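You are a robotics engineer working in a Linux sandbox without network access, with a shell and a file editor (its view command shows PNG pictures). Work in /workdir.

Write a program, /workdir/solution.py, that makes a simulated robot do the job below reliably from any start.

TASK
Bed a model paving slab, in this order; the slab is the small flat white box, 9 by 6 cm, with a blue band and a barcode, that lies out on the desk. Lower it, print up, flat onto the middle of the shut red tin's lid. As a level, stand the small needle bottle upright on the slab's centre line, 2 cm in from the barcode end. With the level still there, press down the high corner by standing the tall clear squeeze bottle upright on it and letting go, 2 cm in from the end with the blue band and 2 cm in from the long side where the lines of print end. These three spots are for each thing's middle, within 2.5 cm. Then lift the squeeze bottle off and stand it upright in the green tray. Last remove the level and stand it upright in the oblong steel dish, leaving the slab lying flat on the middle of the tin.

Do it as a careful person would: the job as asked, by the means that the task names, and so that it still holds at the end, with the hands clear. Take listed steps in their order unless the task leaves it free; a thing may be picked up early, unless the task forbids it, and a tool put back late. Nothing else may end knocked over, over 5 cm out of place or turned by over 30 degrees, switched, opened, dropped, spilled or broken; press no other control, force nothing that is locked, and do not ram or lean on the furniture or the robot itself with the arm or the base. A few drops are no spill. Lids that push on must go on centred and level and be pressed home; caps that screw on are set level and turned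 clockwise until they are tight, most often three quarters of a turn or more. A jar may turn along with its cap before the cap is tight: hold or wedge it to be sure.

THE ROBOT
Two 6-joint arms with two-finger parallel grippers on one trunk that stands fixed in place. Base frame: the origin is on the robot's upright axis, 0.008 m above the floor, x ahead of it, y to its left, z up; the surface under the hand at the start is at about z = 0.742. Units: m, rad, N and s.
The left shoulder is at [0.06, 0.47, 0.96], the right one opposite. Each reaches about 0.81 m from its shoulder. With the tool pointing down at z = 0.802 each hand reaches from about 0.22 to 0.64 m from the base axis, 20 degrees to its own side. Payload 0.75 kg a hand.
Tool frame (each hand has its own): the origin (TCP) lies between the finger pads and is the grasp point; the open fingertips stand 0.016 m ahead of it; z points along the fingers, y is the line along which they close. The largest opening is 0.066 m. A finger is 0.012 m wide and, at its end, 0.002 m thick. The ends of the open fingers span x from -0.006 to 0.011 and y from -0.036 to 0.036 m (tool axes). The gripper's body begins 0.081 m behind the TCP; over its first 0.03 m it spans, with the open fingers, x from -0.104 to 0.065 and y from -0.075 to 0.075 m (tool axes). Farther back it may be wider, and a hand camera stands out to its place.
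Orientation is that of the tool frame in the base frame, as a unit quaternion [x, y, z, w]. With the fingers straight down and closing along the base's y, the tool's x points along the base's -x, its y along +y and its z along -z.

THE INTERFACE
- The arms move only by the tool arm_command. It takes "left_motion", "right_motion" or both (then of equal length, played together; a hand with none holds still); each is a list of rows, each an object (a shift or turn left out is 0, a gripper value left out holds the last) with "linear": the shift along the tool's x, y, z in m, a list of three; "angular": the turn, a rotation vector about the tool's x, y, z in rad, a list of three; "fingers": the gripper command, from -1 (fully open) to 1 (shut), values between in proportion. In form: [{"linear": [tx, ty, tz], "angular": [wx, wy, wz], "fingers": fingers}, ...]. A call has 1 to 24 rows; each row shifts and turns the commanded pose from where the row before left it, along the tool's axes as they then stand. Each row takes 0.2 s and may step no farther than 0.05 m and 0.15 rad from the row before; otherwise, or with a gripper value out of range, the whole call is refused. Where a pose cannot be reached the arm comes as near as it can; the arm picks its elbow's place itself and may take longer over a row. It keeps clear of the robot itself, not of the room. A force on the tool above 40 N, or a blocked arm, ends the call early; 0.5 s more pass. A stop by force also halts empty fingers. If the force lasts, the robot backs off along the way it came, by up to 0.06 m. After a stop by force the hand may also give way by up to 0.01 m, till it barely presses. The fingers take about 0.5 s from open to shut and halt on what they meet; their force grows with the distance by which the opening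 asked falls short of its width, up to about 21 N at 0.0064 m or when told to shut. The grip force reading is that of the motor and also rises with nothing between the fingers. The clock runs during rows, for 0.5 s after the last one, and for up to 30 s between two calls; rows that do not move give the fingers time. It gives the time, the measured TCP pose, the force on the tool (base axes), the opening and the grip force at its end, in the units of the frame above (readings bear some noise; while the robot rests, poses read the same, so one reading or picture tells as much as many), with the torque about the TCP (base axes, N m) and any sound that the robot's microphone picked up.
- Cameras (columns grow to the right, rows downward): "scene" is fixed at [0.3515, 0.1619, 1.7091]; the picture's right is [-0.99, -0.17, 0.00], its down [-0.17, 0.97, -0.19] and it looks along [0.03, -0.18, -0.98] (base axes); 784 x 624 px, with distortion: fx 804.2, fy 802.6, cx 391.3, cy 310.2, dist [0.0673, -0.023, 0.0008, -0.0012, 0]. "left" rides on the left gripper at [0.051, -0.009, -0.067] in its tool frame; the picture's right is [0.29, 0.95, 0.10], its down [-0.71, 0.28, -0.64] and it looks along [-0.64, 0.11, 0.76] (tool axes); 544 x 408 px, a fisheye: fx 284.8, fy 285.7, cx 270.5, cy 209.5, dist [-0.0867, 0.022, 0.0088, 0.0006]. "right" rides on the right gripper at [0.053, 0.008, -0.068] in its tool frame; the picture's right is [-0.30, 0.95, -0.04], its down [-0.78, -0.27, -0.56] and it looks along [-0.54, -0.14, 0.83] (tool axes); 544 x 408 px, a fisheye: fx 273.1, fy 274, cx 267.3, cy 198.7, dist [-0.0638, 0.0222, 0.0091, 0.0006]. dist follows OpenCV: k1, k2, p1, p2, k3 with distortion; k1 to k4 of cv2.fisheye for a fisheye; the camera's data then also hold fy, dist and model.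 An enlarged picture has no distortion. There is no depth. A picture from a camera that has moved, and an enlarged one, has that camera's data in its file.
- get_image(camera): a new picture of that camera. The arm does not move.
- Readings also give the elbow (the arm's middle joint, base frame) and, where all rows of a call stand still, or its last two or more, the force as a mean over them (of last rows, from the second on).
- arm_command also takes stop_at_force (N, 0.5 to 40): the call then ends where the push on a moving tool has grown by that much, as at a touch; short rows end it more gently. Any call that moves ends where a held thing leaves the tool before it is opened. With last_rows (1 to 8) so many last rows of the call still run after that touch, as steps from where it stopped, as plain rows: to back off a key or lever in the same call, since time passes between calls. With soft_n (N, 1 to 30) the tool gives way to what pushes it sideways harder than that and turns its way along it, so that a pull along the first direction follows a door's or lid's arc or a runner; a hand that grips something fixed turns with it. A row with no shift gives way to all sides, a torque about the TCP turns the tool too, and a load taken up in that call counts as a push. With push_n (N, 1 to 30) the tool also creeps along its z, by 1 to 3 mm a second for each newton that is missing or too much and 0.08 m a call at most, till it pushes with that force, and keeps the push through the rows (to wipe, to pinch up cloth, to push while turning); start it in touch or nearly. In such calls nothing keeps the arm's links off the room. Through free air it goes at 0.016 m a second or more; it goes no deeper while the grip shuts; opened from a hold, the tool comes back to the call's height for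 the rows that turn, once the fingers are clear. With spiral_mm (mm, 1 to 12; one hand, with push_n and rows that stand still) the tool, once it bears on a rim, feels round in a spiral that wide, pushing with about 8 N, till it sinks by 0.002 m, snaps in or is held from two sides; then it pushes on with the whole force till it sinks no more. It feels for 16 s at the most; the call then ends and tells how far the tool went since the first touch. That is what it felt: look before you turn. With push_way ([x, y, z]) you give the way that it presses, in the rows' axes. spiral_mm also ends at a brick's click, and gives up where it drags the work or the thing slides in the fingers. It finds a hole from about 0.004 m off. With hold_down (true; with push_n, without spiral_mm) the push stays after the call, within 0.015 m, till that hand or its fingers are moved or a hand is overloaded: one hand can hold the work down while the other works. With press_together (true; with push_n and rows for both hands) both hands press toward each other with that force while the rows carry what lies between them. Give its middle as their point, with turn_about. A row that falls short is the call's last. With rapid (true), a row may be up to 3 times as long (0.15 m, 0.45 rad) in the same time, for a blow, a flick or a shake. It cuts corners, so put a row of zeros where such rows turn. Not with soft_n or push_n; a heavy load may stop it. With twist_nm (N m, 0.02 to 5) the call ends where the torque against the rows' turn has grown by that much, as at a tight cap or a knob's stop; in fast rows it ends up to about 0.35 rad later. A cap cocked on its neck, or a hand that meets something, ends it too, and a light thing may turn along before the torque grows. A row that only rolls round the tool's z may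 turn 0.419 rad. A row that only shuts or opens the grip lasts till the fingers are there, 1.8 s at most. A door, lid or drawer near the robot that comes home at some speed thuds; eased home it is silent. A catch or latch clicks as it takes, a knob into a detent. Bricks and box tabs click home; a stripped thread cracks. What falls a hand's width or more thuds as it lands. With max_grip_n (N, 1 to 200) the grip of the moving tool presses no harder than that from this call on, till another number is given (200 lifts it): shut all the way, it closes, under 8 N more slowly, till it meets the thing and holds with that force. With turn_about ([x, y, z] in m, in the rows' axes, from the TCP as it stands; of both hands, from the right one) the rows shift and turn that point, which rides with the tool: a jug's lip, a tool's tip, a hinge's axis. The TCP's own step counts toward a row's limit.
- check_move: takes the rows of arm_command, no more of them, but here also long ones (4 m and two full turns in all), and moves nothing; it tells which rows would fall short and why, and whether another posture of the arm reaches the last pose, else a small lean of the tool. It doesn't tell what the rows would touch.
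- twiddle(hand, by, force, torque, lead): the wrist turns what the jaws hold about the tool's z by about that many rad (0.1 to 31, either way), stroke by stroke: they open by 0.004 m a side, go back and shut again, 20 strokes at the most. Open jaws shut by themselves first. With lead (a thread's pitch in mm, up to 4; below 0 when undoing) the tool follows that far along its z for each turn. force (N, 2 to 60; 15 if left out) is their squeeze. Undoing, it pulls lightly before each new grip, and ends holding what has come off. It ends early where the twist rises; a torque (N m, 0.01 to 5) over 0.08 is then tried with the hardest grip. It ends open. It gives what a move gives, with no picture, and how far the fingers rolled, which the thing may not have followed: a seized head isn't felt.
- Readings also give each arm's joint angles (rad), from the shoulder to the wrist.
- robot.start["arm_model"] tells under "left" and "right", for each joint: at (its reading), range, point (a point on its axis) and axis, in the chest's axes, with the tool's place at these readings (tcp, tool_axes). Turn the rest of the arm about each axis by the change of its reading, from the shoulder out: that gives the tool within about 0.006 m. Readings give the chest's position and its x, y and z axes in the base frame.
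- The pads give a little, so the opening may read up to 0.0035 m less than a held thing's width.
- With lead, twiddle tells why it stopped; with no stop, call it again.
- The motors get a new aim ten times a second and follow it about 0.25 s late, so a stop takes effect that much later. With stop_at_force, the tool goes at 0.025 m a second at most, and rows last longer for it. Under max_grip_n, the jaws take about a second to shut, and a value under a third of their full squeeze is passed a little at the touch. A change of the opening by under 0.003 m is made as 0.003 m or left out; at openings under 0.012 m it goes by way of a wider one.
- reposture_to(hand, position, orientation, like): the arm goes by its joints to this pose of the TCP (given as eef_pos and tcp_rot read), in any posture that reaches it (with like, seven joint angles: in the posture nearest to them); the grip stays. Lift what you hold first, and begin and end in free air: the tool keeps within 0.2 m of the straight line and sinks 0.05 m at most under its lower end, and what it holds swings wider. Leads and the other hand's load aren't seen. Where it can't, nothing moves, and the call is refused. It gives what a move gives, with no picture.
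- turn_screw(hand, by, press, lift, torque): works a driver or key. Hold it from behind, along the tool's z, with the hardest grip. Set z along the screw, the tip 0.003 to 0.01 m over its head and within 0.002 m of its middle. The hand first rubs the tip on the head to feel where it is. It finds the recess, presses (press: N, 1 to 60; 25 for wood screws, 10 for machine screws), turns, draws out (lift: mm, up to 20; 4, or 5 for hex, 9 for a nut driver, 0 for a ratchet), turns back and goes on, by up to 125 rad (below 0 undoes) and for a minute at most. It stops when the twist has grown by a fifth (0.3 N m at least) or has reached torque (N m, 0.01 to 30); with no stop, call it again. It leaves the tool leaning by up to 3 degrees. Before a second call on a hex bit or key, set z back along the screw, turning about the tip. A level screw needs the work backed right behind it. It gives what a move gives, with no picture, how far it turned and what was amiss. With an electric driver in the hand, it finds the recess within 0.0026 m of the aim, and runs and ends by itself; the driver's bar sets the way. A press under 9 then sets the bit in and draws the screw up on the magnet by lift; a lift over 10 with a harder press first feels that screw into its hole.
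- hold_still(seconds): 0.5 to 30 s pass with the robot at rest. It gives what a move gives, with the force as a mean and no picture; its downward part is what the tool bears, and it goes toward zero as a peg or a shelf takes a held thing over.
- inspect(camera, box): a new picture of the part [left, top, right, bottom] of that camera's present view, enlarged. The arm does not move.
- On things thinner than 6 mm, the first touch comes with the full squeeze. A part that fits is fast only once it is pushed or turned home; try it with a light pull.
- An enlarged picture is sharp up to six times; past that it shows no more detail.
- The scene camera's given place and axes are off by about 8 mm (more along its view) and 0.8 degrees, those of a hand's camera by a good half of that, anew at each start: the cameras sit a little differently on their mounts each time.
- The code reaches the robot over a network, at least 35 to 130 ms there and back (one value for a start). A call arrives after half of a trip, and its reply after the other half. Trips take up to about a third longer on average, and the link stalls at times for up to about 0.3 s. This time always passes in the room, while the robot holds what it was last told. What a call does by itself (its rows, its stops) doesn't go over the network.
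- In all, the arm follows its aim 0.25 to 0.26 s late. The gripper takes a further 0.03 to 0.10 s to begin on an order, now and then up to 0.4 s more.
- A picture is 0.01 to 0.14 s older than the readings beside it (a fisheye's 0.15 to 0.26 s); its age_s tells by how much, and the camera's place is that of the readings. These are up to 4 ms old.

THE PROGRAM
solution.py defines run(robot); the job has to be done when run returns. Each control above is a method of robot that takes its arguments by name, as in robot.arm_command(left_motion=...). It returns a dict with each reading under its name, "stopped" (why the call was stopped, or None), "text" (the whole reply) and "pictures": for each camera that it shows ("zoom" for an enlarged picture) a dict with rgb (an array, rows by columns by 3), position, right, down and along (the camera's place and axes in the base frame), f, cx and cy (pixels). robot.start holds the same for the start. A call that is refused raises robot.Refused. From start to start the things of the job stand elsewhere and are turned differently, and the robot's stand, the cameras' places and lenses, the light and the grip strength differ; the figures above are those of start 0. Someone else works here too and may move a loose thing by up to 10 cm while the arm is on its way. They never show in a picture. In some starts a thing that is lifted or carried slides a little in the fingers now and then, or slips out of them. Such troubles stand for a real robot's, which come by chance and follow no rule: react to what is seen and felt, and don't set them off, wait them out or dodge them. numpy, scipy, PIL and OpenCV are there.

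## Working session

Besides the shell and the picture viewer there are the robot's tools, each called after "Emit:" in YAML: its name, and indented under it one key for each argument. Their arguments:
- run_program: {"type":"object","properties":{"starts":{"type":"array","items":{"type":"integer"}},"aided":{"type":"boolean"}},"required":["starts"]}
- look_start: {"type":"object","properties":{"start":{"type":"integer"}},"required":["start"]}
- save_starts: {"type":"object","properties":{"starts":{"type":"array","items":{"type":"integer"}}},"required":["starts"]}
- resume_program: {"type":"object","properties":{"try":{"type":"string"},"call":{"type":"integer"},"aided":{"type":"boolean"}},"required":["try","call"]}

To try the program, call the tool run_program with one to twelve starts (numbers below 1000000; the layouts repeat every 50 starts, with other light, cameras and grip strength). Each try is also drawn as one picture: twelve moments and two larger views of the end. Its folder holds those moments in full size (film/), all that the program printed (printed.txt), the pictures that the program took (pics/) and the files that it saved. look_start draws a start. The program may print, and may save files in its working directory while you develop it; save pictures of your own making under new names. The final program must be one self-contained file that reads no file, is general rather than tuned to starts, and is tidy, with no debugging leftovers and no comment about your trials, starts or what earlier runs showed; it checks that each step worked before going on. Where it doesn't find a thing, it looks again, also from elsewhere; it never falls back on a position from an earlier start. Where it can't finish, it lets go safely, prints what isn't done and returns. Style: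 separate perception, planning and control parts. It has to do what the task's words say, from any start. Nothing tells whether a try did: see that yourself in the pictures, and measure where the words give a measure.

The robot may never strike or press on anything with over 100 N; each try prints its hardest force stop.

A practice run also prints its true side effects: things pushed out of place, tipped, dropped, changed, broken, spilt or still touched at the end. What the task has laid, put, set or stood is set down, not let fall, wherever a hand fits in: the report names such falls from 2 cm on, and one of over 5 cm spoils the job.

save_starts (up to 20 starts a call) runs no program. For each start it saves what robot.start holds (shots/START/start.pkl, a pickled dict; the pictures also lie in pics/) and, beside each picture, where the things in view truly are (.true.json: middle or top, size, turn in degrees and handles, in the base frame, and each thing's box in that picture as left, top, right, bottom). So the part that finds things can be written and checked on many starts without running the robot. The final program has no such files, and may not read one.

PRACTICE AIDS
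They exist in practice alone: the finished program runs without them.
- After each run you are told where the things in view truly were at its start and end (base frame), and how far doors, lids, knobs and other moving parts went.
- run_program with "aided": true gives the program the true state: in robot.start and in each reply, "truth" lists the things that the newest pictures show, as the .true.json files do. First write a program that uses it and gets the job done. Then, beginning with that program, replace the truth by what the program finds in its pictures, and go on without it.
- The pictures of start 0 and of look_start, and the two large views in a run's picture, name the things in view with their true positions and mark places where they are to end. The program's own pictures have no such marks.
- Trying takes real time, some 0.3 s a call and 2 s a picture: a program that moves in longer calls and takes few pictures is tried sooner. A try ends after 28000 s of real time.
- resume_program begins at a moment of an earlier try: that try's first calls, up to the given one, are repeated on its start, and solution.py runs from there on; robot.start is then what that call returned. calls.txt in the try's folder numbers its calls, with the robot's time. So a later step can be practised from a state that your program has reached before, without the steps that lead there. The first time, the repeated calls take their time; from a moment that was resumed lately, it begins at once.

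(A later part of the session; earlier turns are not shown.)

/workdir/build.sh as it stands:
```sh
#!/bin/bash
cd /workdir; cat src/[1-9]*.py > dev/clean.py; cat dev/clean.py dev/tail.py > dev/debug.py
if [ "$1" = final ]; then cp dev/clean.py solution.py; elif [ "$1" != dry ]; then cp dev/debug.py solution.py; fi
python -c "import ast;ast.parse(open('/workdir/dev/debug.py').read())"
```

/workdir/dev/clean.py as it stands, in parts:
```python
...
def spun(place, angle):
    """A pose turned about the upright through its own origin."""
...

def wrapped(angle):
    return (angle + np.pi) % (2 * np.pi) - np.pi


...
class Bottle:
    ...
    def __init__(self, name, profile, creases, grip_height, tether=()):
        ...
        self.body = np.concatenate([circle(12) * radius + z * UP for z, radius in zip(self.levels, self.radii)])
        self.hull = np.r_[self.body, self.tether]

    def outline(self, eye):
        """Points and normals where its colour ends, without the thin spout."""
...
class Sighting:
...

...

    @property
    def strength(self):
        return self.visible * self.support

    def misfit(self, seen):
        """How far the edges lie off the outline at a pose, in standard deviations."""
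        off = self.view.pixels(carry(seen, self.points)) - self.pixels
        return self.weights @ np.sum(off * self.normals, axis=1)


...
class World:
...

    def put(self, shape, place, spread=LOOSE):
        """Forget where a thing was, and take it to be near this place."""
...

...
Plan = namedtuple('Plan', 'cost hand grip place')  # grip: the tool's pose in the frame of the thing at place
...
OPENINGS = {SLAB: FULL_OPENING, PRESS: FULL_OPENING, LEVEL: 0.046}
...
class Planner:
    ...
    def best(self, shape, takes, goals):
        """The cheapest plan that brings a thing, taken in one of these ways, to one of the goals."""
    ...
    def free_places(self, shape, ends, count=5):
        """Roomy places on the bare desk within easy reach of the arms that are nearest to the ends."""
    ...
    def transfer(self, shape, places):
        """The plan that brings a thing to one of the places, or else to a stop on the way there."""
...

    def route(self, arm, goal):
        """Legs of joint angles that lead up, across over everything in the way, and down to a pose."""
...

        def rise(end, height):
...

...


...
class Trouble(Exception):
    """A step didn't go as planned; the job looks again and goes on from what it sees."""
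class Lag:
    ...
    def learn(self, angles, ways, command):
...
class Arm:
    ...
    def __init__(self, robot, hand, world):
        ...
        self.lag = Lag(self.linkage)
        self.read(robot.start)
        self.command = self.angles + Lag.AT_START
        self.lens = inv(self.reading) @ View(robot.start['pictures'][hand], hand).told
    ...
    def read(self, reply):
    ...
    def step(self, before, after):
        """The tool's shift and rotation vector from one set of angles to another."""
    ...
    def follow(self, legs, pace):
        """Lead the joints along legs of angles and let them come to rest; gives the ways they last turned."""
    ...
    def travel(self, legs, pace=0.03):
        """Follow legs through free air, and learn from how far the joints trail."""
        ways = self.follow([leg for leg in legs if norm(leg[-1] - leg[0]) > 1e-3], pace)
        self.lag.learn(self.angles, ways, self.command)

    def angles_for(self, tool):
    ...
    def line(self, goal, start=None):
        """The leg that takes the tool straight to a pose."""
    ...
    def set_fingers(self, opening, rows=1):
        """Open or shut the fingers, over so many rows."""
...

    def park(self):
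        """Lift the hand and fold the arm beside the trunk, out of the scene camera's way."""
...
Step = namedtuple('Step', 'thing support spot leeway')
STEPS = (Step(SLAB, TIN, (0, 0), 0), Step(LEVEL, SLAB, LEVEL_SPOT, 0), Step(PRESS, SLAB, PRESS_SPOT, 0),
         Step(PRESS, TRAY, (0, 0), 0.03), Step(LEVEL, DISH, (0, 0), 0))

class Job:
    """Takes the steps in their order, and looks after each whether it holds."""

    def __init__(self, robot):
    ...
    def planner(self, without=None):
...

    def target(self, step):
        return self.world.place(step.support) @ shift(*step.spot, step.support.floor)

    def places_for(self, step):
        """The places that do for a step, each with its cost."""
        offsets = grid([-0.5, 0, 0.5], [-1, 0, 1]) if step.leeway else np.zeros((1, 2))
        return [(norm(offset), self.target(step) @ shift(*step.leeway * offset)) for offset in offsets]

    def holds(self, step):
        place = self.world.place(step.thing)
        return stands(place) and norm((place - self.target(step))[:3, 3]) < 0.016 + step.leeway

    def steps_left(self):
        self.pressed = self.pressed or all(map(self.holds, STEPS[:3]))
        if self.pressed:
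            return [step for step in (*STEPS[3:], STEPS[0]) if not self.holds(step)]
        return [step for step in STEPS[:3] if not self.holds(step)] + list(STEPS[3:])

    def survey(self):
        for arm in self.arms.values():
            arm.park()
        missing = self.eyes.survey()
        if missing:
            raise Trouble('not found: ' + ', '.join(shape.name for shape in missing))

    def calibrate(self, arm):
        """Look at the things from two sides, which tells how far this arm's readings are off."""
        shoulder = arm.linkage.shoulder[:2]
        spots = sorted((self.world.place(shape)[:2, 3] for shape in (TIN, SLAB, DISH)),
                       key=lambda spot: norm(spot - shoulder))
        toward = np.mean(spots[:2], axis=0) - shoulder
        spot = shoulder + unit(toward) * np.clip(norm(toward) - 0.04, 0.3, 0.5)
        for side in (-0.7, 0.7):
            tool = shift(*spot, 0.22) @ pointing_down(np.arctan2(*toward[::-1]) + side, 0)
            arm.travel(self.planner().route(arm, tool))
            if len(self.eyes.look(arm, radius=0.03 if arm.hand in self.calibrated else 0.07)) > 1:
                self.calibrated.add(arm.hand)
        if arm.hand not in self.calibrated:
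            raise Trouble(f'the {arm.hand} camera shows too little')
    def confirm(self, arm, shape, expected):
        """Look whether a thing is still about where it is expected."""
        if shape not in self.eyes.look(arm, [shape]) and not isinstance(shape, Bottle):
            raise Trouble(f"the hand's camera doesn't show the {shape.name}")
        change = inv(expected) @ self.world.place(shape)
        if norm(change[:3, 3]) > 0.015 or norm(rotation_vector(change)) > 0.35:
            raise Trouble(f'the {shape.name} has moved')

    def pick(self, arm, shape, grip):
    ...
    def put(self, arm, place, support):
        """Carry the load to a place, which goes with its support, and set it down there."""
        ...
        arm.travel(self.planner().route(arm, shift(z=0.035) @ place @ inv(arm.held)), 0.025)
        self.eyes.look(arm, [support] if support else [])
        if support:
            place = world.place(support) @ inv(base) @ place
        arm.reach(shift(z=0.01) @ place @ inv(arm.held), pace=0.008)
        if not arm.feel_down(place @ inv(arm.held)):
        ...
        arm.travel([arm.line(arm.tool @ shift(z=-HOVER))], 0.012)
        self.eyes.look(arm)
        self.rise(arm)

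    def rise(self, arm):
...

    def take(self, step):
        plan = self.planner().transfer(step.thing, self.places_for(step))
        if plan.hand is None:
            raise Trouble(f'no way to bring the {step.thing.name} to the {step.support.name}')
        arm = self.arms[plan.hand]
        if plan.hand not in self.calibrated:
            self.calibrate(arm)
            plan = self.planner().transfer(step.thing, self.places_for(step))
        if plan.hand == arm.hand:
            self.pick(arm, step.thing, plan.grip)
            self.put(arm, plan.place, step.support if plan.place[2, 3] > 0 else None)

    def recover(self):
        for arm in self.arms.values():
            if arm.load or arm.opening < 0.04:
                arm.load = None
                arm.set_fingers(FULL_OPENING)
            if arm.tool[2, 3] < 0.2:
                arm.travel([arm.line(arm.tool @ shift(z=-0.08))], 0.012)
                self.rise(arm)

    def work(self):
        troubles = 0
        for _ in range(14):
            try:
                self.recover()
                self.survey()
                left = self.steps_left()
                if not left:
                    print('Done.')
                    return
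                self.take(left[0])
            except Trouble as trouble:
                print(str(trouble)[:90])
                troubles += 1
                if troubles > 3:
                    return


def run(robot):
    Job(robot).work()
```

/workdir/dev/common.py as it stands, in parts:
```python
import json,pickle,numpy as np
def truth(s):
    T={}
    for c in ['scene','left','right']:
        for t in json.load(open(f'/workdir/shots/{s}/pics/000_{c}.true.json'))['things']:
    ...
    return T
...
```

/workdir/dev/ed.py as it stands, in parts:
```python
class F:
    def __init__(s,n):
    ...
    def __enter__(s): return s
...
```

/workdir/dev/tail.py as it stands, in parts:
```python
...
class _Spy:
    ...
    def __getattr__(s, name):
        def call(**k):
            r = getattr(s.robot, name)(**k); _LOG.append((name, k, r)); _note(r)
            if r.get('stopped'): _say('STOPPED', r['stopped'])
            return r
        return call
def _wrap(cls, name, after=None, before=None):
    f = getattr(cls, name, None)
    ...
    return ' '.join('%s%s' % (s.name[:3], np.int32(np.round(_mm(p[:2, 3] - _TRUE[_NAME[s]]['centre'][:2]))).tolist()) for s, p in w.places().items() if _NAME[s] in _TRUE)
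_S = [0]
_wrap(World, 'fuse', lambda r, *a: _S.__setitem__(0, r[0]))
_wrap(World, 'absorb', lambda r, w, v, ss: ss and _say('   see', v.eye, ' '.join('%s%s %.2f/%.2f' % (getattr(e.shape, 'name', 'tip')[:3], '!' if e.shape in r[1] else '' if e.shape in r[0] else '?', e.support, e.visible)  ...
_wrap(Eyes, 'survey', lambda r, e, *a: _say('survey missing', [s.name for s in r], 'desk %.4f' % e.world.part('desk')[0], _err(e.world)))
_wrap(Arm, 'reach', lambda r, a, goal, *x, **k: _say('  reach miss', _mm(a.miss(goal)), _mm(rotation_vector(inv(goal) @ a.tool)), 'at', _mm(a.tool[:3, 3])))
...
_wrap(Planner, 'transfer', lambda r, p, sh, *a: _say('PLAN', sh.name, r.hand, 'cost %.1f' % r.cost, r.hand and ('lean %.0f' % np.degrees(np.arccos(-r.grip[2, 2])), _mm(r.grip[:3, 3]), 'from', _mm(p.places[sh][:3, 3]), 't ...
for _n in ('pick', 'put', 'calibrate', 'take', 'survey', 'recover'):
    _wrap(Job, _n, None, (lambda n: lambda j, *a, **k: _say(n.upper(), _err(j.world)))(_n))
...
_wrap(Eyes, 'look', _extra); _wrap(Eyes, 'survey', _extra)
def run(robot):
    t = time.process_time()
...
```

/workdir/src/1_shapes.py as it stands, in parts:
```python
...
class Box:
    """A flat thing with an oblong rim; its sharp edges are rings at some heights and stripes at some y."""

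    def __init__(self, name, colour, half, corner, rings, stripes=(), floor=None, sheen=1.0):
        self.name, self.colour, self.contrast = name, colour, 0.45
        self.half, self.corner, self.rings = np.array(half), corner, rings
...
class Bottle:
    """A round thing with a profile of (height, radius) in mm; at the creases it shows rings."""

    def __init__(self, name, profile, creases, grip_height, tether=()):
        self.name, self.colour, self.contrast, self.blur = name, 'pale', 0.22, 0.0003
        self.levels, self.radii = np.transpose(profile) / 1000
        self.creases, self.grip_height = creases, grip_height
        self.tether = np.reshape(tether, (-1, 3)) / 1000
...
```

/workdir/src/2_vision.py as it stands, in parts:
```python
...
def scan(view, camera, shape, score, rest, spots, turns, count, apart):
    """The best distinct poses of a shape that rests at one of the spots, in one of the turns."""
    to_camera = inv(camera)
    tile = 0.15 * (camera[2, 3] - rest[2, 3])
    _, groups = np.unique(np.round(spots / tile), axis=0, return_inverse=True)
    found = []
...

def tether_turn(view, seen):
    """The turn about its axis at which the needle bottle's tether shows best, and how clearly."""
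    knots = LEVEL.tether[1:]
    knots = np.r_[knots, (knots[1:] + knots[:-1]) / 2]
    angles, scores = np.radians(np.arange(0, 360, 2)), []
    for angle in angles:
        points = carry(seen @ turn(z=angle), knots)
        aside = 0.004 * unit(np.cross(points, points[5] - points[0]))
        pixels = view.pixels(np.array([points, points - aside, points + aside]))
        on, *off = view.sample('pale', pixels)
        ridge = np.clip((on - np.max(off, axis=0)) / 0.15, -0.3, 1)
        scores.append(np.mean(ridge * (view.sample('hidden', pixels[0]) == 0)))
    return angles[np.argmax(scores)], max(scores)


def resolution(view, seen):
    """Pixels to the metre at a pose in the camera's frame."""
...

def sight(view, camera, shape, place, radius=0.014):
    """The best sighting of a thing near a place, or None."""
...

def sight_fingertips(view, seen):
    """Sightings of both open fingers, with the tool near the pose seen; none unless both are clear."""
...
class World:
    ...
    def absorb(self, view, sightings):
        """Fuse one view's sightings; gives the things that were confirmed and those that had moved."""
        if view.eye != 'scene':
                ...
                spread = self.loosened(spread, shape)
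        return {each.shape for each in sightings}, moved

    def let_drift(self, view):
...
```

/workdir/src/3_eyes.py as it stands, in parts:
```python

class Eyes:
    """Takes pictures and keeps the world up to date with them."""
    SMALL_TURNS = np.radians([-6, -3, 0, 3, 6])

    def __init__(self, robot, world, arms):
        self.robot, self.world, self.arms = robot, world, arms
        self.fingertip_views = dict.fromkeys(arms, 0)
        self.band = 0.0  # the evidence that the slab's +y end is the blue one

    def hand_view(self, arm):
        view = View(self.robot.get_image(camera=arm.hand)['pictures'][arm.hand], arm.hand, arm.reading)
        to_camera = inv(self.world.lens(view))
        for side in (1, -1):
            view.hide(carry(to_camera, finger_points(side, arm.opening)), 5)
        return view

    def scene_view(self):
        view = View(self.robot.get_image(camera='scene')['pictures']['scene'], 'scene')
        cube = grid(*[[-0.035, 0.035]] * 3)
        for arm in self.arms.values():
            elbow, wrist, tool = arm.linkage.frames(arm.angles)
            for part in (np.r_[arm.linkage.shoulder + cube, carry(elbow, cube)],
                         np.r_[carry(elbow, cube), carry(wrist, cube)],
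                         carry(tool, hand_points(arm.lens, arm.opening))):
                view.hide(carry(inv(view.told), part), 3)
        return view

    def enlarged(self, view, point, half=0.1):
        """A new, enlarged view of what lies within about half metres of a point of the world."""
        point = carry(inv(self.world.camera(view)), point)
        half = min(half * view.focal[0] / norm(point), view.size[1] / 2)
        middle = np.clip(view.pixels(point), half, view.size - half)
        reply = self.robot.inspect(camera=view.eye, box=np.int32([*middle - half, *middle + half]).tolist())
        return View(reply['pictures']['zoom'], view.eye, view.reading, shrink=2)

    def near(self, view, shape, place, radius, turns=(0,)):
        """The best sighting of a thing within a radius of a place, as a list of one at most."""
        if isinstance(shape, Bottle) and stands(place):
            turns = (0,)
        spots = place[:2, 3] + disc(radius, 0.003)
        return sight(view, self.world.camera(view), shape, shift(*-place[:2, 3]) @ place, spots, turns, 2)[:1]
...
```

View /workdir/view/a.png

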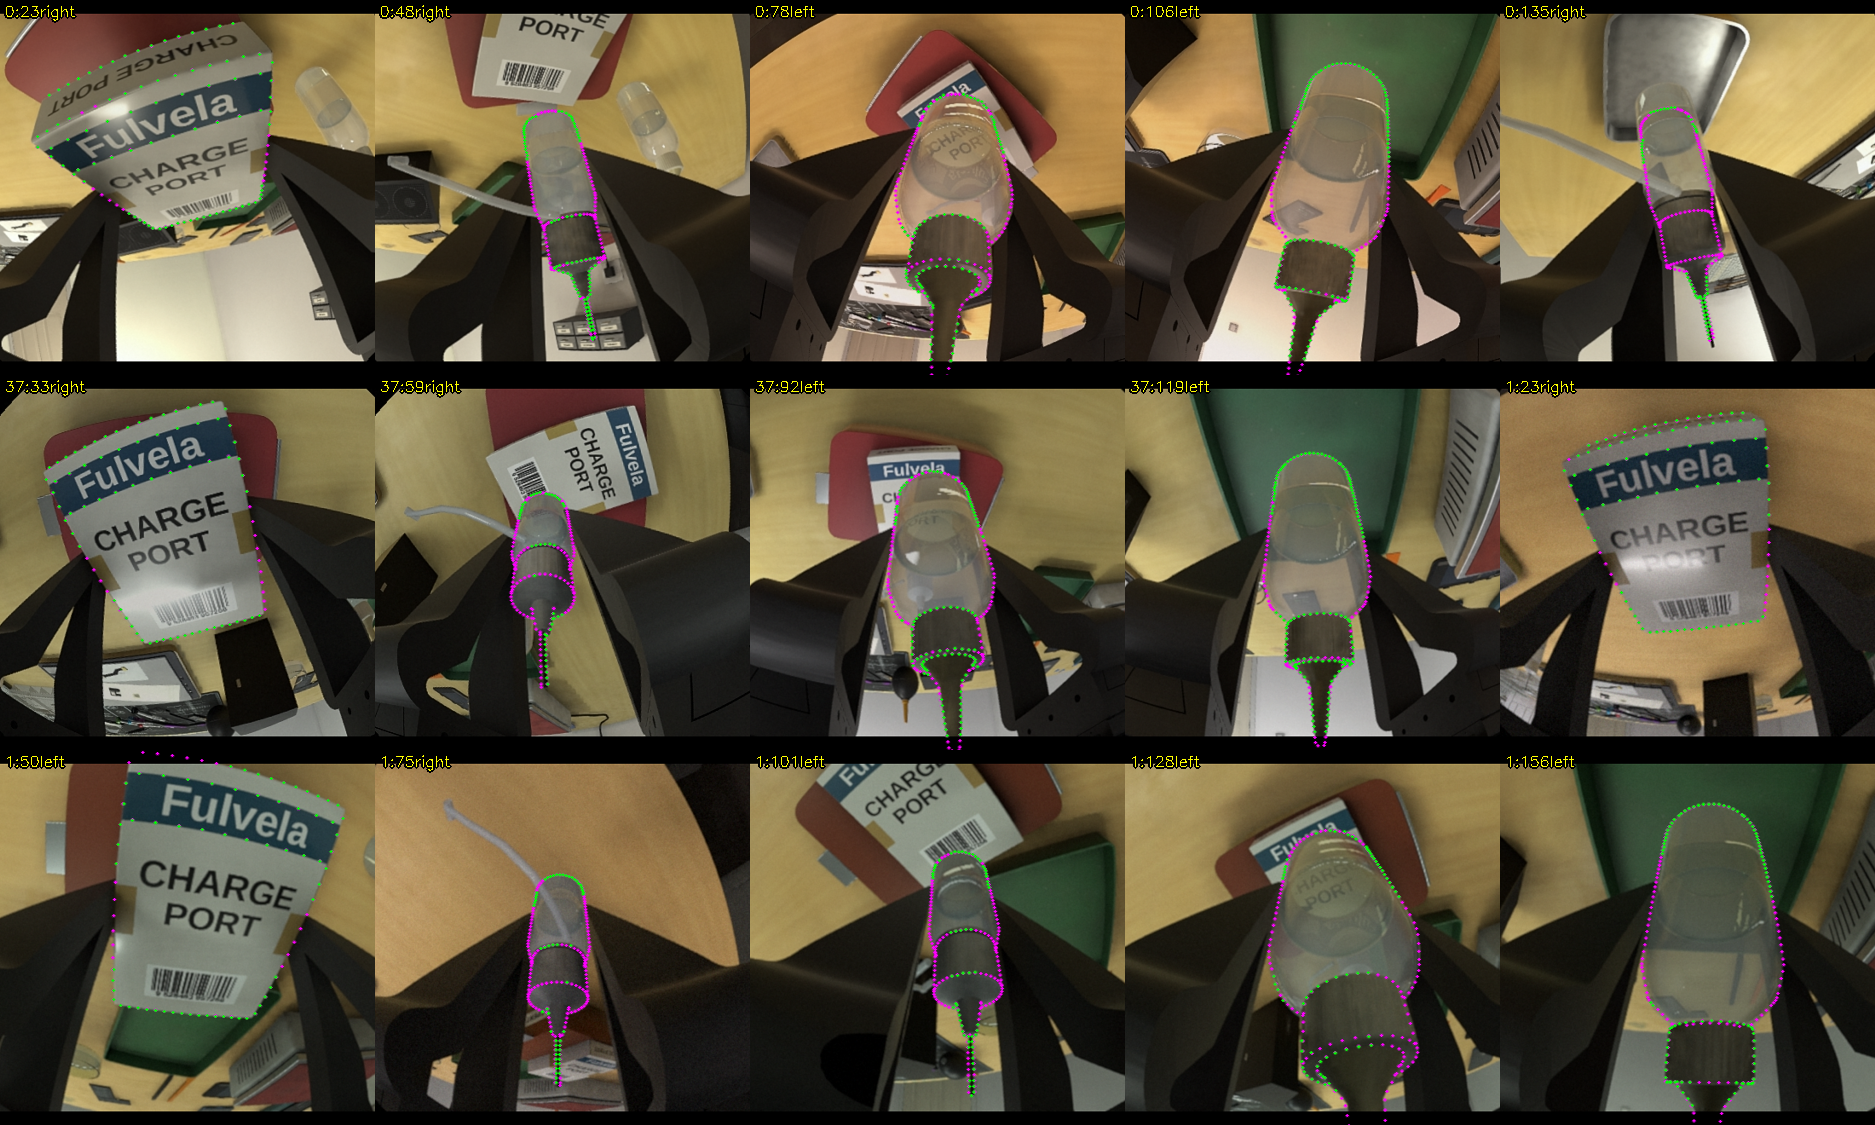

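```bash
cd /workdir && export OMP_NUM_THREADS=1 && PYTHONPATH=dev python - <<'E'
from ed import F
with F(2) as f:
    f.r("tile = 0.15 * (camera[2, 3] - rest[2, 3])","tile = 0.15 * norm(camera[:3, 3] - [*spots.mean(axis=0), rest[2, 3]])")
    f.r("""    to_camera = inv(camera)
    tile""","""    if not len(spots):
        return []
    to_camera = inv(camera)
    tile""")
    f.r("np.round(spots / tile)","np.round((spots - spots.mean(axis=0)) / tile)")
    f.between("def sight(view","def sight_fingertips",'''def sight(view, camera, shape, place, radius, degrees):
    """The best clear sighting of a thing near a place and turned by so many degrees at most, or None."""
    spots = place[:2, 3] + disc(radius, np.clip(1.8 / resolution(view, inv(camera) @ place), 0.0007, 0.002))
    found = [lock_on(view, shape, inv(camera) @ each)
             for each in scan(view, camera, shape, edge_score, shift(*-place[:2, 3]) @ place, spots,
                              np.radians(np.arange(-degrees, degrees + 1, 2)), 2, 0.003)]
    return strongest(each for each in found if each and each.visible > 0.35 and each.support > shape.sure)


def strongest(sightings):
    return max(filter(None, sightings), key=lambda each: each.strength, default=None)


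''')
    f.between("def tether_turn","def resolution",'''def tether_turn(view, seen):
    """The turn about its axis at which the needle bottle's tether shows best."""
    knots = LEVEL.tether[1:]
    knots = np.linspace(knots[:-1], knots[1:], 4, endpoint=False).transpose(1, 0, 2).reshape(-1, 3)
    angles, scores = np.radians(np.arange(360)), []
    for angle in angles:
        points = carry(seen @ turn(z=angle), knots)
        aside = unit(np.cross(points, np.gradient(points, axis=0)))
        pixels = view.pixels(points + np.array([0, -0.0035, 0.0035, -0.0011, 0.0011])[:, None, None] * aside)
        on, *off = view.sample('pale', pixels[:3])
        scores.append(np.clip((on - np.max(off, axis=0)) / 0.3, -0.2, 0.5).mean()
                      + agreement(view, pixels[3:], unit(pixels[4] - pixels[3])).min(axis=0).mean())
    return angles[np.argmax(scores)]


''')
with F(1) as f:
    f.r('''at some y."""

''','''at some y."""
    contrast, sure = 0.45, 0.7  # how far its colour stands out; the share of its edges that must show

''')
    f.r("self.name, self.colour, self.contrast = name, colour, 0.45","self.name, self.colour = name, colour")
    f.r('''it shows rings."""

''','''it shows rings."""
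    colour, contrast, sure, blur = 'pale', 0.22, 0.58, 0.0003

''')
    f.r("""        self.name, self.colour, self.contrast, self.blur = name, 'pale', 0.22, 0.0003
""","")
    f.r("self.creases, self.grip_height = creases, grip_height","self.name, self.creases, self.grip_height = name, creases, grip_height")
open('src/3_eyes.py','w').write('''
class Eyes:
    """Takes pictures and keeps the world up to date with them."""

    def __init__(self, robot, world, arms):
        self.robot, self.world, self.arms = robot, world, arms
        self.fingertip_views = dict.fromkeys(arms, 0)
        self.band = 0.0  # the evidence that the slab's +y end is the blue one

    def hand_view(self, arm):
        """A hand's picture; it first tells where the fingers are, or how the load sits in them."""
        view = View(self.robot.get_image(camera=arm.hand)['pictures'][arm.hand], arm.hand, arm.reading)
        bodies = [finger_points(side, arm.opening) for side in (1, -1)]
        if arm.load:
            across = turn(x=np.pi / 2)  # a load can only slide and turn in the plane between the pads
            found = sight(view, across @ self.world.lens(view), arm.load, across @ arm.held, 0.022, 24)
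            if found:
                arm.held = self.world.lens(view) @ found.seen
            bodies.append(carry(arm.held, arm.load.body))
        elif arm.opening > FULL_OPENING - 0.001 and self.fingertip_views[arm.hand] < 2:
            tips = sight_fingertips(view, inv(self.world.lens(view)))
            self.fingertip_views[arm.hand] += bool(self.take_in(view, tips))
        return view.behind([carry(inv(self.world.lens(view)), body) for body in bodies], 4)

    def scene_view(self):
        view = View(self.robot.get_image(camera='scene')['pictures']['scene'], 'scene')
        cube, bodies = grid(*[[-0.035, 0.035]] * 3), []
        for arm in self.arms.values():
            elbow, wrist, tool = arm.linkage.frames(arm.angles)
            bodies += [np.r_[arm.linkage.shoulder + cube, carry(elbow, cube)],
                       np.r_[carry(elbow, cube), carry(wrist, cube)], carry(tool, hand_points(arm.lens, arm.opening))]
        return view.behind([carry(inv(view.told), body) for body in bodies], 3)

    def enlarged(self, view, place):
        """A new, enlarged view of what stands at a place of the world."""
        seen = inv(self.world.camera(view)) @ shift(z=0.04) @ place
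        half = min(0.09 * resolution(view, seen), view.size[1] / 2)
        middle = np.clip(view.pixels(seen[:3, 3]), half, view.size - half)
        box = np.int32([*middle - half, *middle + half]).tolist()
        picture = self.robot.inspect(camera=view.eye, box=box)['pictures']['zoom']
        return View(picture, view.eye, view.reading, shrink=max(1, picture['f'] / norm(seen[:3, 3]) / 2700))

    def near(self, view, shape, place, radius=0.014):
        """The sighting of a thing near a place, apart from what taller things hide; or None."""
        camera = self.world.camera(view)
        points = carry(place, shape.body)
        if (view.shows(view.pixels(carry(inv(camera), points))).mean() < 0.25
                or shape.width * resolution(view, inv(camera) @ place) < (35 if isinstance(shape, Bottle) else 30)):
            return None
        others = [carry(there, other.body) for other, there in self.world.places().items() if other is not shape]
        view = view.behind([carry(inv(camera), body) for body in others if body[:, 2].max() > points[:, 2].max()], 2)
        return sight(view, camera, shape, place, radius, 0 if isinstance(shape, Bottle) and stands(place) else 6)

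    def candidates(self, view, shape, rest, spots, turns, count):
        """The places at which a thing's colour and size fit best."""
        return scan(view, self.world.camera(view), shape, colour_score, rest, spots, turns, count, 0.02)

    def find_box(self, view, shape, rest, spots, turns=np.radians(np.arange(0, 180, 6))):
        """The sighting of a flat thing at any of the spots, or None."""
        for place in self.candidates(view, shape, rest, spots, turns, 4):
            found = strongest(self.near(view, shape, place @ turn(z=angle)) for angle in (0, np.pi))
            if found and colour_score(view, shape, found.seen, [(0, 0, 0)])[0] > 0.45:
                return found
        return None

    def take_in(self, view, sightings):
        """Fuse sightings, then read which way round the slab is; gives the things that were seen."""
        sightings = list(filter(None, sightings))
        seen = self.world.absorb(view, sightings)
        for each in sightings:
            if each.shape is SLAB and SLAB in seen:
                self.band += band_contrast(view, each.seen) * (each.visible > 0.9)
                if self.band < 0:
                    self.band = -self.band
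                    self.world.rests[SLAB] = self.world.rests[SLAB] @ turn(z=np.pi)
        return seen

    def check(self, view, shapes):
        """Which of the things a view shows at their places."""
        return self.take_in(view, [self.near(view, shape, place)
                                   for shape, place in self.world.places().items() if shape in shapes])

    def adopt(self, found, rest):
        """Take a thing to be where a search has found it; False if it hasn't."""
        if not found:
            return False
        world, view, shape = self.world, found.view, found.shape
        place = world.camera(view) @ found.seen
        world.put(shape, upright(place, 0) @ rest)
        if shape is SLAB:
            self.band = 0.0
        if shape not in self.take_in(view, [found]):
            world.lose(shape)
        elif shape is LEVEL:
            world.rests[LEVEL] = world.rests[LEVEL] @ turn(z=tether_turn(view, inv(world.camera(view)) @ world.place(LEVEL)))
        return shape in world.rests

    def look(self, arm, wanted=None):
        """Look with a hand's camera, and harder for a wanted thing; gives the things that were seen."""
        view = self.hand_view(arm)
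        seen = self.check(view, THINGS)
        if wanted and wanted not in seen:
            place = self.world.place(wanted)
            if isinstance(wanted, Bottle):
                return seen | self.check(self.enlarged(view, place), [wanted])
            rest = shift(z=place[2, 3])
            if self.adopt(self.find_box(view, wanted, rest, place[:2, 3] + disc(0.12, 0.003)), rest):
                seen.add(wanted)
        return seen

    def first_look(self, arm):
        """Look with a hand whose readings may still be far off; gives the things that were seen."""
        view, found = self.hand_view(arm), []
        for shape, place in self.world.places().items():
            if isinstance(shape, Box):
                rest, spots = shift(*-place[:2, 3]) @ place, place[:2, 3] + disc(0.07, 0.003)
                found.append(strongest(self.near(view, shape, each) for each in
                                       self.candidates(view, shape, rest, spots, np.radians([-5, 0, 5]), 2)))
        seen = self.take_in(view, found)
        return seen | self.check(view, set(THINGS) - seen)

    def survey(self, shapes=THINGS):
        """Look over the desk with the scene camera; gives those of the things that weren't found."""
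        world, view = self.world, self.scene_view()
        seen = self.check(view, [shape for shape in THINGS if isinstance(shape, Box)])
        for shape in (PRESS, LEVEL):
            if shape in shapes and shape in world.rests and shape not in seen:
                seen |= self.check(self.enlarged(view, world.place(shape)), [shape, SLAB])
        for shape in set(shapes) - seen:
            world.lose(shape)
        world.desk = DeskMap(view, world.camera(view))
        missing = [shape for shape in shapes if shape not in seen and not self.search(view, shape)]
        world.desk.leave_out(world.places())
        return missing

    def search(self, view, shape):
        """Search a view for a thing, on the desk within reach and on the flat things."""
        places = self.world.places()
        spots = self.world.desk.likely_spots(shape)
        reach = np.min([norm(spots - arm.linkage.shoulder[:2], axis=1) for arm in self.arms.values()], axis=0)
        spots = spots[reach < 0.85]
        for other, place in places.items():
            spots = spots[other.beside(carry(inv(place), np.pad(spots, ((0, 0), (0, 1))))) > shape.width / 3]
        if isinstance(shape, Box):
            if shape is SLAB and TIN in places:
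                lid = shift(z=TIN.height)
                if self.adopt(self.find_box(view, SLAB, lid, places[TIN][:2, 3] + disc(0.045, 0.003)), lid):
                    return True
            return self.adopt(self.find_box(view, shape, np.eye(4), spots), np.eye(4))
        for place in self.candidates(view, shape, np.eye(4), spots, (0,), 5):
            if self.adopt(self.near(self.enlarged(view, place), shape, place, 0.025), np.eye(4)):
                return True
        for other, place in places.items():
            if isinstance(other, Box):
                top = place @ shift(z=other.floor)
                if self.adopt(self.near(self.enlarged(view, top), shape, top, max(other.half)), shift(z=top[2, 3])):
                    return True
        return False
''')
with F(2) as f:
    f.r("gives the things that were confirmed and those that had moved.","a clear one that doesn't fit means that its thing has moved.")
    f.r("        return {each.shape for each in sightings}, moved\n","        return {each.shape for each in sightings}\n")
with F(5) as f:
    f.r('''        ways = self.follow([leg for leg in legs if norm(leg[-1] - leg[0]) > 1e-3], pace)
        self.lag.learn(self.angles, ways, self.command)
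''','''        legs = [leg for leg in legs if norm(leg[-1] - leg[0]) > 1e-3]
        if legs:
            ways = self.follow(legs, pace)
            self.lag.learn(self.angles, ways, self.command)
''')
with F(6) as f:
    f.r("if len(self.eyes.look(arm, radius=0.03 if arm.hand in self.calibrated else 0.07)) > 1:","if len(self.eyes.first_look(arm)) > 1:")
    f.r("self.eyes.look(arm, [shape]) and not isinstance(shape, Bottle):","self.eyes.look(arm, shape):")
    f.r("self.eyes.look(arm, [support] if support else [])","self.eyes.look(arm, support)")
    f.r("        self.eyes.look(arm)\n","        self.eyes.look(arm, shape)\n")
with F('/workdir/dev/tail.py') as f:
    f.between("_S = [0]","_wrap(Eyes, 'survey'","""_S, _LO = [0], set()
_wrap(World, 'fuse', lambda r, *a: _S.__setitem__(0, r[0]))
_wrap(World, 'loosened', lambda r, w, sp, sh, *a: _LO.add(sh))
_wrap(World, 'absorb', lambda r, w, v, ss: ss and _say('   see', v.eye, ' '.join('%s%s %.2f/%.2f' % (getattr(e.shape, 'name', 'tip')[:3], '?' if e.shape not in r else '!' if e.shape in _LO else '', e.support, e.visible) for e in ss), 'S=%.0f' % _S[0]), lambda *a: _LO.clear())
_wrap(Eyes, 'adopt', lambda r, e, f, rest: r and _say('  ADOPT', f.shape.name, _mm(e.world.place(f.shape)[:3, 3]), 'yaw %.0f' % np.degrees(heading(e.world.place(f.shape)))))
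_H = [0]
_wrap(Eyes, 'hand_view', lambda r, e, a: a.load and _say('  held', 'NOT SEEN' if a.held is _H[0] else (_mm(carry(a.held, a.load.grip_height * UP) - carry(_H[0], a.load.grip_height * UP)), np.degrees(rotation_vector(a.held @ inv(_H[0]))).round(1).tolist())), lambda e, a: _H.__setitem__(0, a.held))
""")
    f.between("_V = {}","def run(robot)","""_V = []
def _keep(r, e, *a):
    _V.append((r, max(i for i, x in enumerate(_LOG) if x[0] in ('get_image', 'inspect')), e.world.places()))
for _n in ('hand_view', 'scene_view', 'enlarged'): _wrap(Eyes, _n, _keep)
def _tag(r, e, *a, **k):
    w = e.world
    for v, j, before in _V:
        arm = e.arms.get(v.eye)
        _LOG[j][1]['dev'] = dict(camera=w.camera(v), places={s.name: p for s, p in {**before, **w.places()}.items()}, reading=v.reading, lens=w.lens(v), opening=arm and arm.opening, load=arm and arm.load and arm.load.name, held=arm and arm.held, desk=w.part('desk')[0])
    _V.clear()
for _n in ('look', 'first_look', 'survey'): _wrap(Eyes, _n, _tag)
""")
    f.r("            if r.get('stopped'): _say('STOPPED', r['stopped'])\n","""            if r.get('stopped'): _say('STOPPED', r['stopped'])
            for l in r.get('text', '').splitlines():
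                if 'sound' in l.lower() or 'heard' in l.lower(): _say('SOUND', l)
""")
E
./build.sh
cat > dev/t_scene.py <<'E'
from data import *
class R:
    def get_image(s,camera): return s.start
    def inspect(s,camera,box): raise NotImplementedError
for s in map(int,sys.argv[1:]):
    r=R(); r.start=start(s); T=truth(s); j=Job(r); t=time.time(); o=[]
    v=j.eyes.scene_view(); w=j.world; w.desk=DeskMap(v,w.camera(v))
    for sh in THINGS[:4]:
        ok=j.eyes.search(v,sh)
        if not ok: o.append(sh.name+' missing')
        elif TN[sh] in T and 'centre' in T[TN[sh]] and norm(w.place(sh)[:2,3]-T[TN[sh]]['centre'][:2])>0.04: o.append(sh.name+' WRONG')
    if o: print(s,o,'%.1f'%(time.time()-t))
E
(python dev/t_scene.py $(seq 0 19) & python dev/t_scene.py $(seq 20 39); wait)
```

```text
20 ['slab WRONG', 'steel dish missing'] 3.2
21 ['steel dish WRONG'] 4.9
22 ['slab WRONG', 'steel dish missing'] 2.1
23 ['steel dish missing'] 3.0
24 ['steel dish WRONG'] 2.7
25 ['steel dish missing'] 3.6
26 ['steel dish missing'] 3.7
27 ['slab WRONG', 'steel dish missing'] 2.9
28 ['steel dish missing'] 3.3
29 ['slab missing', 'steel dish WRONG'] 3.8
30 ['slab WRONG', 'steel dish missing'] 3.7
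32 ['steel dish WRONG'] 4.5
33 ['steel dish missing'] 2.6
35 ['steel dish missing'] 3.5
37 ['slab WRONG', 'steel dish missing'] 3.3
38 ['steel dish WRONG'] 3.4
39 ['steel dish missing'] 3.1
0 ['steel dish missing'] 3.4
1 ['slab WRONG', 'steel dish missing'] 3.5
3 ['slab WRONG', 'steel dish missing'] 3.5
4 ['steel dish missing'] 3.2
5 ['slab WRONG', 'steel dish missing'] 3.2
8 ['slab WRONG', 'steel dish WRONG'] 3.9
9 ['slab WRONG', 'steel dish WRONG'] 4.4
10 ['slab WRONG', 'steel dish WRONG'] 3.1
11 ['red tin missing'] 3.8
12 ['steel dish WRONG'] 3.4
13 ['steel dish missing'] 2.2
14 ['slab WRONG', 'steel dish missing'] 3.0
15 ['steel dish missing'] 3.3
16 ['slab WRONG', 'steel dish WRONG'] 2.6
18 ['slab WRONG', 'steel dish WRONG'] 5.2
```

```bash
cd /workdir && export OMP_NUM_THREADS=1 && cat > dev/t_cand.py <<'E'
from data import *
class R:
    def get_image(s,camera): return s.start
out=[]
for s in map(int,sys.argv[2:]):
    r=R(); r.start=start(s); T=truth(s); j=Job(r); e=j.eyes
    v=e.scene_view(); w=j.world; w.desk=DeskMap(v,w.camera(v))
    for sh in THINGS[:4]:
        for place in e.candidates(v,sh,np.eye(4),w.desk.likely_spots(sh),np.radians(np.arange(0,180,6)),4):
            f=strongest(e.near(v,sh,place@turn(z=a)) for a in (0,np.pi))
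            if not f: continue
            p=(w.camera(v)@f.seen)[:2,3]
            nm=min((norm(p-t['centre'][:2]),n) for n,t in T.items() if 'centre' in t and n!='battery tin lid')
            inner=v.sample('dark',v.pixels(carry(f.seen,grid(np.linspace(-.8,.8,30)*sh.half[0],np.linspace(-.8,.8,40)*sh.half[1],[sh.height])))).reshape(30,40)
            out.append((sh.name,s,nm[1] if nm[0]<0.04 else '-',f.support,f.visible,colour_score(v,sh,f.seen,[(0,0,0)])[0],abs(band_contrast(v,f.seen)),np.abs(np.diff(inner,axis=0)).mean()))
pickle.dump(out,open(sys.argv[1],'wb'))
E
(python dev/t_cand.py /tmp/a.pkl $(seq 0 19) & python dev/t_cand.py /tmp/b.pkl $(seq 20 39); wait); cat > dev/t_cand2.py <<'E'
from data import *
O=pickle.load(open('/tmp/a.pkl','rb'))+pickle.load(open('/tmp/b.pkl','rb'))
for sh in THINGS[:4]:
    A=[o for o in O if o[0]==sh.name and o[4]>0.7]
    for n in sorted({o[2] for o in A}):
        X=np.array([o[3:] for o in A if o[2]==n]); print(sh.name,'|',n,len(X),'min',X.min(0),'med',np.median(X,0),'max',X.max(0))
E
python dev/t_cand2.py
```

```text
red tin | - 7 min [0.71 0.82 0.24 0.03 0.01] med [0.71 1.   0.35 0.07 0.02] max [0.74 1.   0.44 0.1  0.02]
red tin | red battery tin 29 min [0.88 0.76 0.76 0.   0.01] med [0.99 1.   1.   0.02 0.01] max [1.   1.   1.   0.11 0.02]
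green tray | - 15 min [0.71 0.82 0.07 0.   0.02] med [0.99 1.   1.   0.   0.02] max [1.   1.   1.   0.18 0.04]
green tray | green ready tray 31 min [0.78 0.75 0.45 0.   0.01] med [1.   1.   1.   0.01 0.02] max [1.   1.   1.   0.02 0.03]
slab | boxed charge port 39 min [0.72 0.91 0.82 0.04 0.02] med [0.93 1.   0.95 0.26 0.06] max [0.99 1.   1.   0.47 0.1 ]
slab | steel parts dish 7 min [0.71 0.71 0.54 0.   0.01] med [0.74 0.82 0.68 0.   0.02] max [0.78 1.   0.85 0.04 0.03]
steel dish | - 16 min [0.71 1.   0.61 0.01 0.01] med [0.72 1.   0.71 0.49 0.06] max [1.   1.   1.   1.26 0.07]
steel dish | black desk speaker 10 min [0.71 1.   0.61 0.02 0.01] med [0.72 1.   0.68 0.08 0.03] max [0.76 1.   0.77 0.5  0.08]
steel dish | boxed charge port 28 min [0.72 1.   0.24 0.02 0.04] med [0.76 1.   0.69 0.15 0.09] max [0.86 1.   0.85 0.36 0.14]
steel dish | steel parts dish 32 min [0.72 0.71 0.56 0.01 0.01] med [1.   1.   0.89 0.16 0.02] max [1.   1.   1.   0.4  0.04]
```

```bash
cd /workdir && export OMP_NUM_THREADS=1 && PYTHONPATH=dev python - <<'E'
from ed import F
with F(2) as f:
    f.r('''        return view


class Sighting''','''        return view

    def within(self, whole):
        """This enlarged view without what is hidden in the view that it is part of."""
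        view, pixels = copy(self), np.dstack(np.meshgrid(*map(np.arange, self.size)))
        rays = np.insert((pixels - self.centre) / self.focal, 2, 1, axis=2)
        hidden = whole.sample('hidden', whole.pixels(carry(inv(whole.told) @ self.told, rays)))
        view.maps = dict(self.maps, hidden=hidden)
        return view


class Sighting''')
with F(3) as f:
    f.between("    def enlarged(self","    def near(self",'''    def enlarged(self, view, place):
        """A new, enlarged view of what stands at a place of the world."""
        seen = inv(self.world.camera(view)) @ shift(z=0.03) @ place
        half = min(0.09 * resolution(view, seen), view.size[1] / 2)
        middle = np.clip(view.pixels(seen[:3, 3]), half, view.size - half)
        box = np.int32([*middle - half, *middle + half]).tolist()
        picture = self.robot.inspect(camera=view.eye, box=box)['pictures']['zoom']
        shrink = max(1, picture['f'] / norm(seen[:3, 3]) / 2700)
        return View(picture, view.eye, view.reading, shrink).within(view)

''')
    f.between("    def find_box(self","    def take_in",'''    def find(self, view, shape, rest, spots, count):
        """Whether a thing rests at any of the spots; if so, it is taken to be there."""
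        if isinstance(shape, Box):
            turns, flips = np.radians(np.arange(0, 180, 6)), (0, np.pi)
        else:
            turns, flips = (0,) if stands(rest) else np.radians(np.arange(0, 360, 6)), (0,)
        for place in self.candidates(view, shape, rest, spots, turns, count):
            close = self.enlarged(view, place) if view.eye == 'scene' or isinstance(shape, Bottle) else view
            found = strongest(self.near(close, shape, spun(place, flip), 0.02) for flip in flips)
            if found and found.support > shape.sure + 0.08 and self.adopt(found, rest):
                return True
        return False

''')
    f.between("        if shape not in self.take_in(view, [found]):","    def first_look",'''        if shape not in self.take_in(view, [found]):
            world.lose(shape)
        elif shape is LEVEL:
            angle = tether_turn(view, inv(world.camera(view)) @ world.place(LEVEL))
            world.rests[LEVEL] = world.rests[LEVEL] @ turn(z=angle)
        return shape in world.rests

    def look(self, arm, wanted=None):
        """Look with a hand's camera, and harder for a wanted thing; gives the things that were seen."""
        view = self.hand_view(arm)
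        seen = self.check(view, THINGS)
        if wanted and wanted not in seen:
            place = self.world.place(wanted)
            if isinstance(wanted, Bottle):
                seen |= self.check(self.enlarged(view, place), [wanted])
            elif self.find(view, wanted, shift(z=place[2, 3]), place[:2, 3] + disc(0.12, 0.003), 2):
                seen.add(wanted)
        return seen

''')
    f.between("        missing = [shape for shape in shapes if shape not in seen",None,'''        missing = [shape for shape in shapes
                   if shape not in seen and not self.search(view, shape, world.desk.likely_spots(shape))]
        world.desk.leave_out(world.places())
        return missing

    def search(self, view, shape, spots):
        """Search a view for a thing, at those spots of the desk that are within reach, and on the flat things."""
        places = self.world.places()
        reach = np.min([norm(spots - arm.linkage.shoulder[:2], axis=1) for arm in self.arms.values()], axis=0)
        spots = spots[reach < 0.85]
        for other, place in places.items():
            spots = spots[other.beside(carry(inv(place), np.pad(spots, ((0, 0), (0, 1))))) > shape.width / 3]
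        if shape is SLAB and TIN in places:
            if self.find(view, SLAB, shift(z=TIN.height), places[TIN][:2, 3] + disc(0.045, 0.003), 1):
                return True
        if self.find(view, shape, np.eye(4), spots, 5):
            return True
        if isinstance(shape, Bottle):
            for other, place in places.items():
                if isinstance(other, Box):
                    top = place @ shift(z=other.floor)
                    if self.adopt(self.near(self.enlarged(view, top), shape, top, max(other.half)), shift(z=top[2, 3])):
                        return True
            return self.find(view, shape, shape.lying, spots, 4)
        return False
''')
with F(1) as f:
    f.r("        self.hull = np.r_[self.body, self.tether]\n","        self.hull = np.r_[self.body, self.tether]\n        self.lying = shift(z=self.width / 2) @ turn(y=np.pi / 2)\n")
with F(4) as f:
    f.r('''    def route(self''','''    def delivery(self, arm, places):
        """The plan that brings what an arm holds to one of the places."""
        goals = self.goals(arm.load, places, arm.tool @ arm.held)
        return self.best(arm.load, [Plan(0, arm.hand, inv(arm.held), None)], goals)

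    def route(self''')
with F(6) as f:
    f.between("    def target(self","    def calibrate",'''    def target(self, step):
        return self.world.place(step.support) @ shift(*step.spot, step.support.floor)

    def places_for(self, step, near):
        """The places that do for a step, each with its cost."""
        if step.support is None:
            return [(0, place) for place in self.planner().free_places(step.thing, [near])]
        offsets = grid([-0.5, 0, 0.5], [-1, 0, 1]) if step.leeway else np.zeros((1, 2))
        return [(norm(offset), self.target(step) @ shift(*step.leeway * offset)) for offset in offsets]

    def holds(self, step):
        place = self.world.place(step.thing)
        off = (place - self.target(step))[:3, 3]
        return stands(place) and abs(off[2]) < 0.003 and norm(off) < TOLERANCE + step.leeway

    def stands_on(self, bottle, box):
        return box.beside(carry(inv(self.world.place(box)), self.world.place(bottle)[:3, 3])) < 0

    def steps_left(self):
        """The steps that are still to do; where an earlier one has come undone, it is taken again."""
        bedded, levelled, pressing, press_away, level_away = map(self.holds, STEPS)
        self.pressed = bedded and levelled and pressing or self.pressed and (levelled or press_away)
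        if self.pressed:
            return [step for step in (*STEPS[3:], STEPS[0]) if not self.holds(step)]
        if bedded and levelled:
            return list(STEPS[2:])
        in_the_way = [aside(bottle) for bottle in ((PRESS,) if bedded else (PRESS, LEVEL))
                      if self.stands_on(bottle, SLAB) or self.stands_on(bottle, TIN)]
        return in_the_way + list(STEPS[int(bedded):])

    def survey(self):
        for arm in self.arms.values():
            arm.park()
        missing = self.eyes.survey()
        if missing:
            raise Trouble('not found: ' + ', '.join(shape.name for shape in missing))

''')
    f.r('''

class Job:''','''TOLERANCE = 0.017


def aside(thing):
    """The step that sets a thing down anywhere on the bare desk."""
    return Step(thing, None, None, None)


class Job:''')
    f.between("    def put(self","        arm.reach(shift(z=0.01)",'''    def bring(self, arm, step, place):
        """Carry the load over its place, following the support if that has moved; gives the place."""
        world = self.world
        for _ in range(3):
            arm.travel(self.planner().route(arm, shift(z=0.035) @ place @ inv(arm.held)), 0.025)
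            if step.support is None:
                self.eyes.look(arm)
                return place
            before = world.place(step.support)
            if step.support not in self.eyes.look(arm, step.support):
                raise Trouble(f"the hand's camera doesn't show the {step.support.name}")
            if not differ(before, world.place(step.support)):
                return shift(*(world.place(step.support) @ inv(before) @ place - place)[:3, 3]) @ place
            place = self.delivery(arm, step)
        raise Trouble(f'the {step.support.name} keeps moving')

    def delivery(self, arm, step):
        plan = self.planner().delivery(arm, self.places_for(step, arm.tool))
        if plan.hand is None:
            raise Trouble(f'no way to set the {step.thing.name} down')
        return plan.place

    def put(self, arm, step, place):
        """Carry the load to a place and set it down there."""
        world, shape = self.world, arm.load
        place = self.bring(arm, step, place)
''')
    f.r('''        change = inv(expected) @ self.world.place(shape)
        if norm(change[:3, 3]) > 0.015 or norm(rotation_vector(change)) > 0.35:
''','''        if differ(expected, self.world.place(shape)):
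''')
    f.between("    def take(self",None,'''    def take(self, step):
        """Take a step, or the first part of it where that needs another hand or grip."""
        places = self.places_for(step, self.world.place(step.thing))
        plan = self.planner().transfer(step.thing, places)
        if plan.hand is None:
            raise Trouble(f'no way to move the {step.thing.name} to its place')
        arm = self.arms[plan.hand]
        if plan.hand not in self.calibrated:
            self.calibrate(arm)
        else:
            self.pick(arm, step.thing, plan.grip)
            self.put(arm, step if plan.place[2, 3] > 0 else aside(step.thing), plan.place)

    def free_hands(self):
        """After a trouble, set down what is still held and draw the hands back."""
        for arm in self.arms.values():
            if arm.load:
                arm.set_fingers(0)
                if arm.opening > arm.load.width - 0.008:
                    self.put(arm, aside(arm.load), self.delivery(arm, aside(arm.load)))
                arm.load = None
            if arm.opening < FULL_OPENING - 0.001:
                arm.set_fingers(max(arm.opening + 0.025, OPENINGS[LEVEL]), 3)
            if not arm.parked:
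                if arm.tool[2, 3] < 0.15:
                    arm.travel([arm.line(arm.tool @ shift(z=-0.08))], 0.012)
                self.rise(arm)

    def work(self):
        troubles = 0
        for _ in range(20):
            try:
                if troubles:
                    self.free_hands()
                self.survey()
                left = self.steps_left()
                if not left:
                    print('Done.')
                    return
                self.take(left[0])
            except Trouble as trouble:
                print(str(trouble)[:90])
                troubles += 1
                if troubles > 3:
                    return


def run(robot):
    Job(robot).work()
''')
with F(1) as f:
    f.r('''def wrapped(angle):
    return (angle + np.pi) % (2 * np.pi) - np.pi
''','''def differ(first, second):
    """Whether two places are too far apart for one plan to suit both."""
    change = inv(first) @ second
    return norm(change[:3, 3]) > 0.015 or norm(rotation_vector(change)) > 0.35
''')
with F(5) as f:
    f.between("    def park(self",None,'''    @property
    def parked(self):
        return np.abs(self.angles - self.parking).max() < 0.1

    def park(self):
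        """Lift the hand and fold the arm beside the trunk, out of the scene camera's way."""
        if not self.parked:
            self.travel([[self.angles, np.r_[self.angles[0], self.parking[1:]], self.parking]], 0.035)
''')
    f.r("        self.read(robot.start)\n","        self.parking = np.array([-np.sign(self.linkage.shoulder[1]) * np.pi / 2, -0.25, 2.05, 0, 1.34, 0])\n        self.read(robot.start)\n")
with F('/workdir/dev/tail.py') as f:
    f.r("'survey', 'recover')","'free_hands')")
E
./build.sh; python -m pyflakes dev/clean.py 2>&1 | head; grep -n "wrapped" dev/clean.py; df -h /workdir | tail -1; du -sh runs
```

```text
python3.13: No module named pyflakes
/dev/vda        252G  3.2G   78G   4% /
1.5G	runs
```

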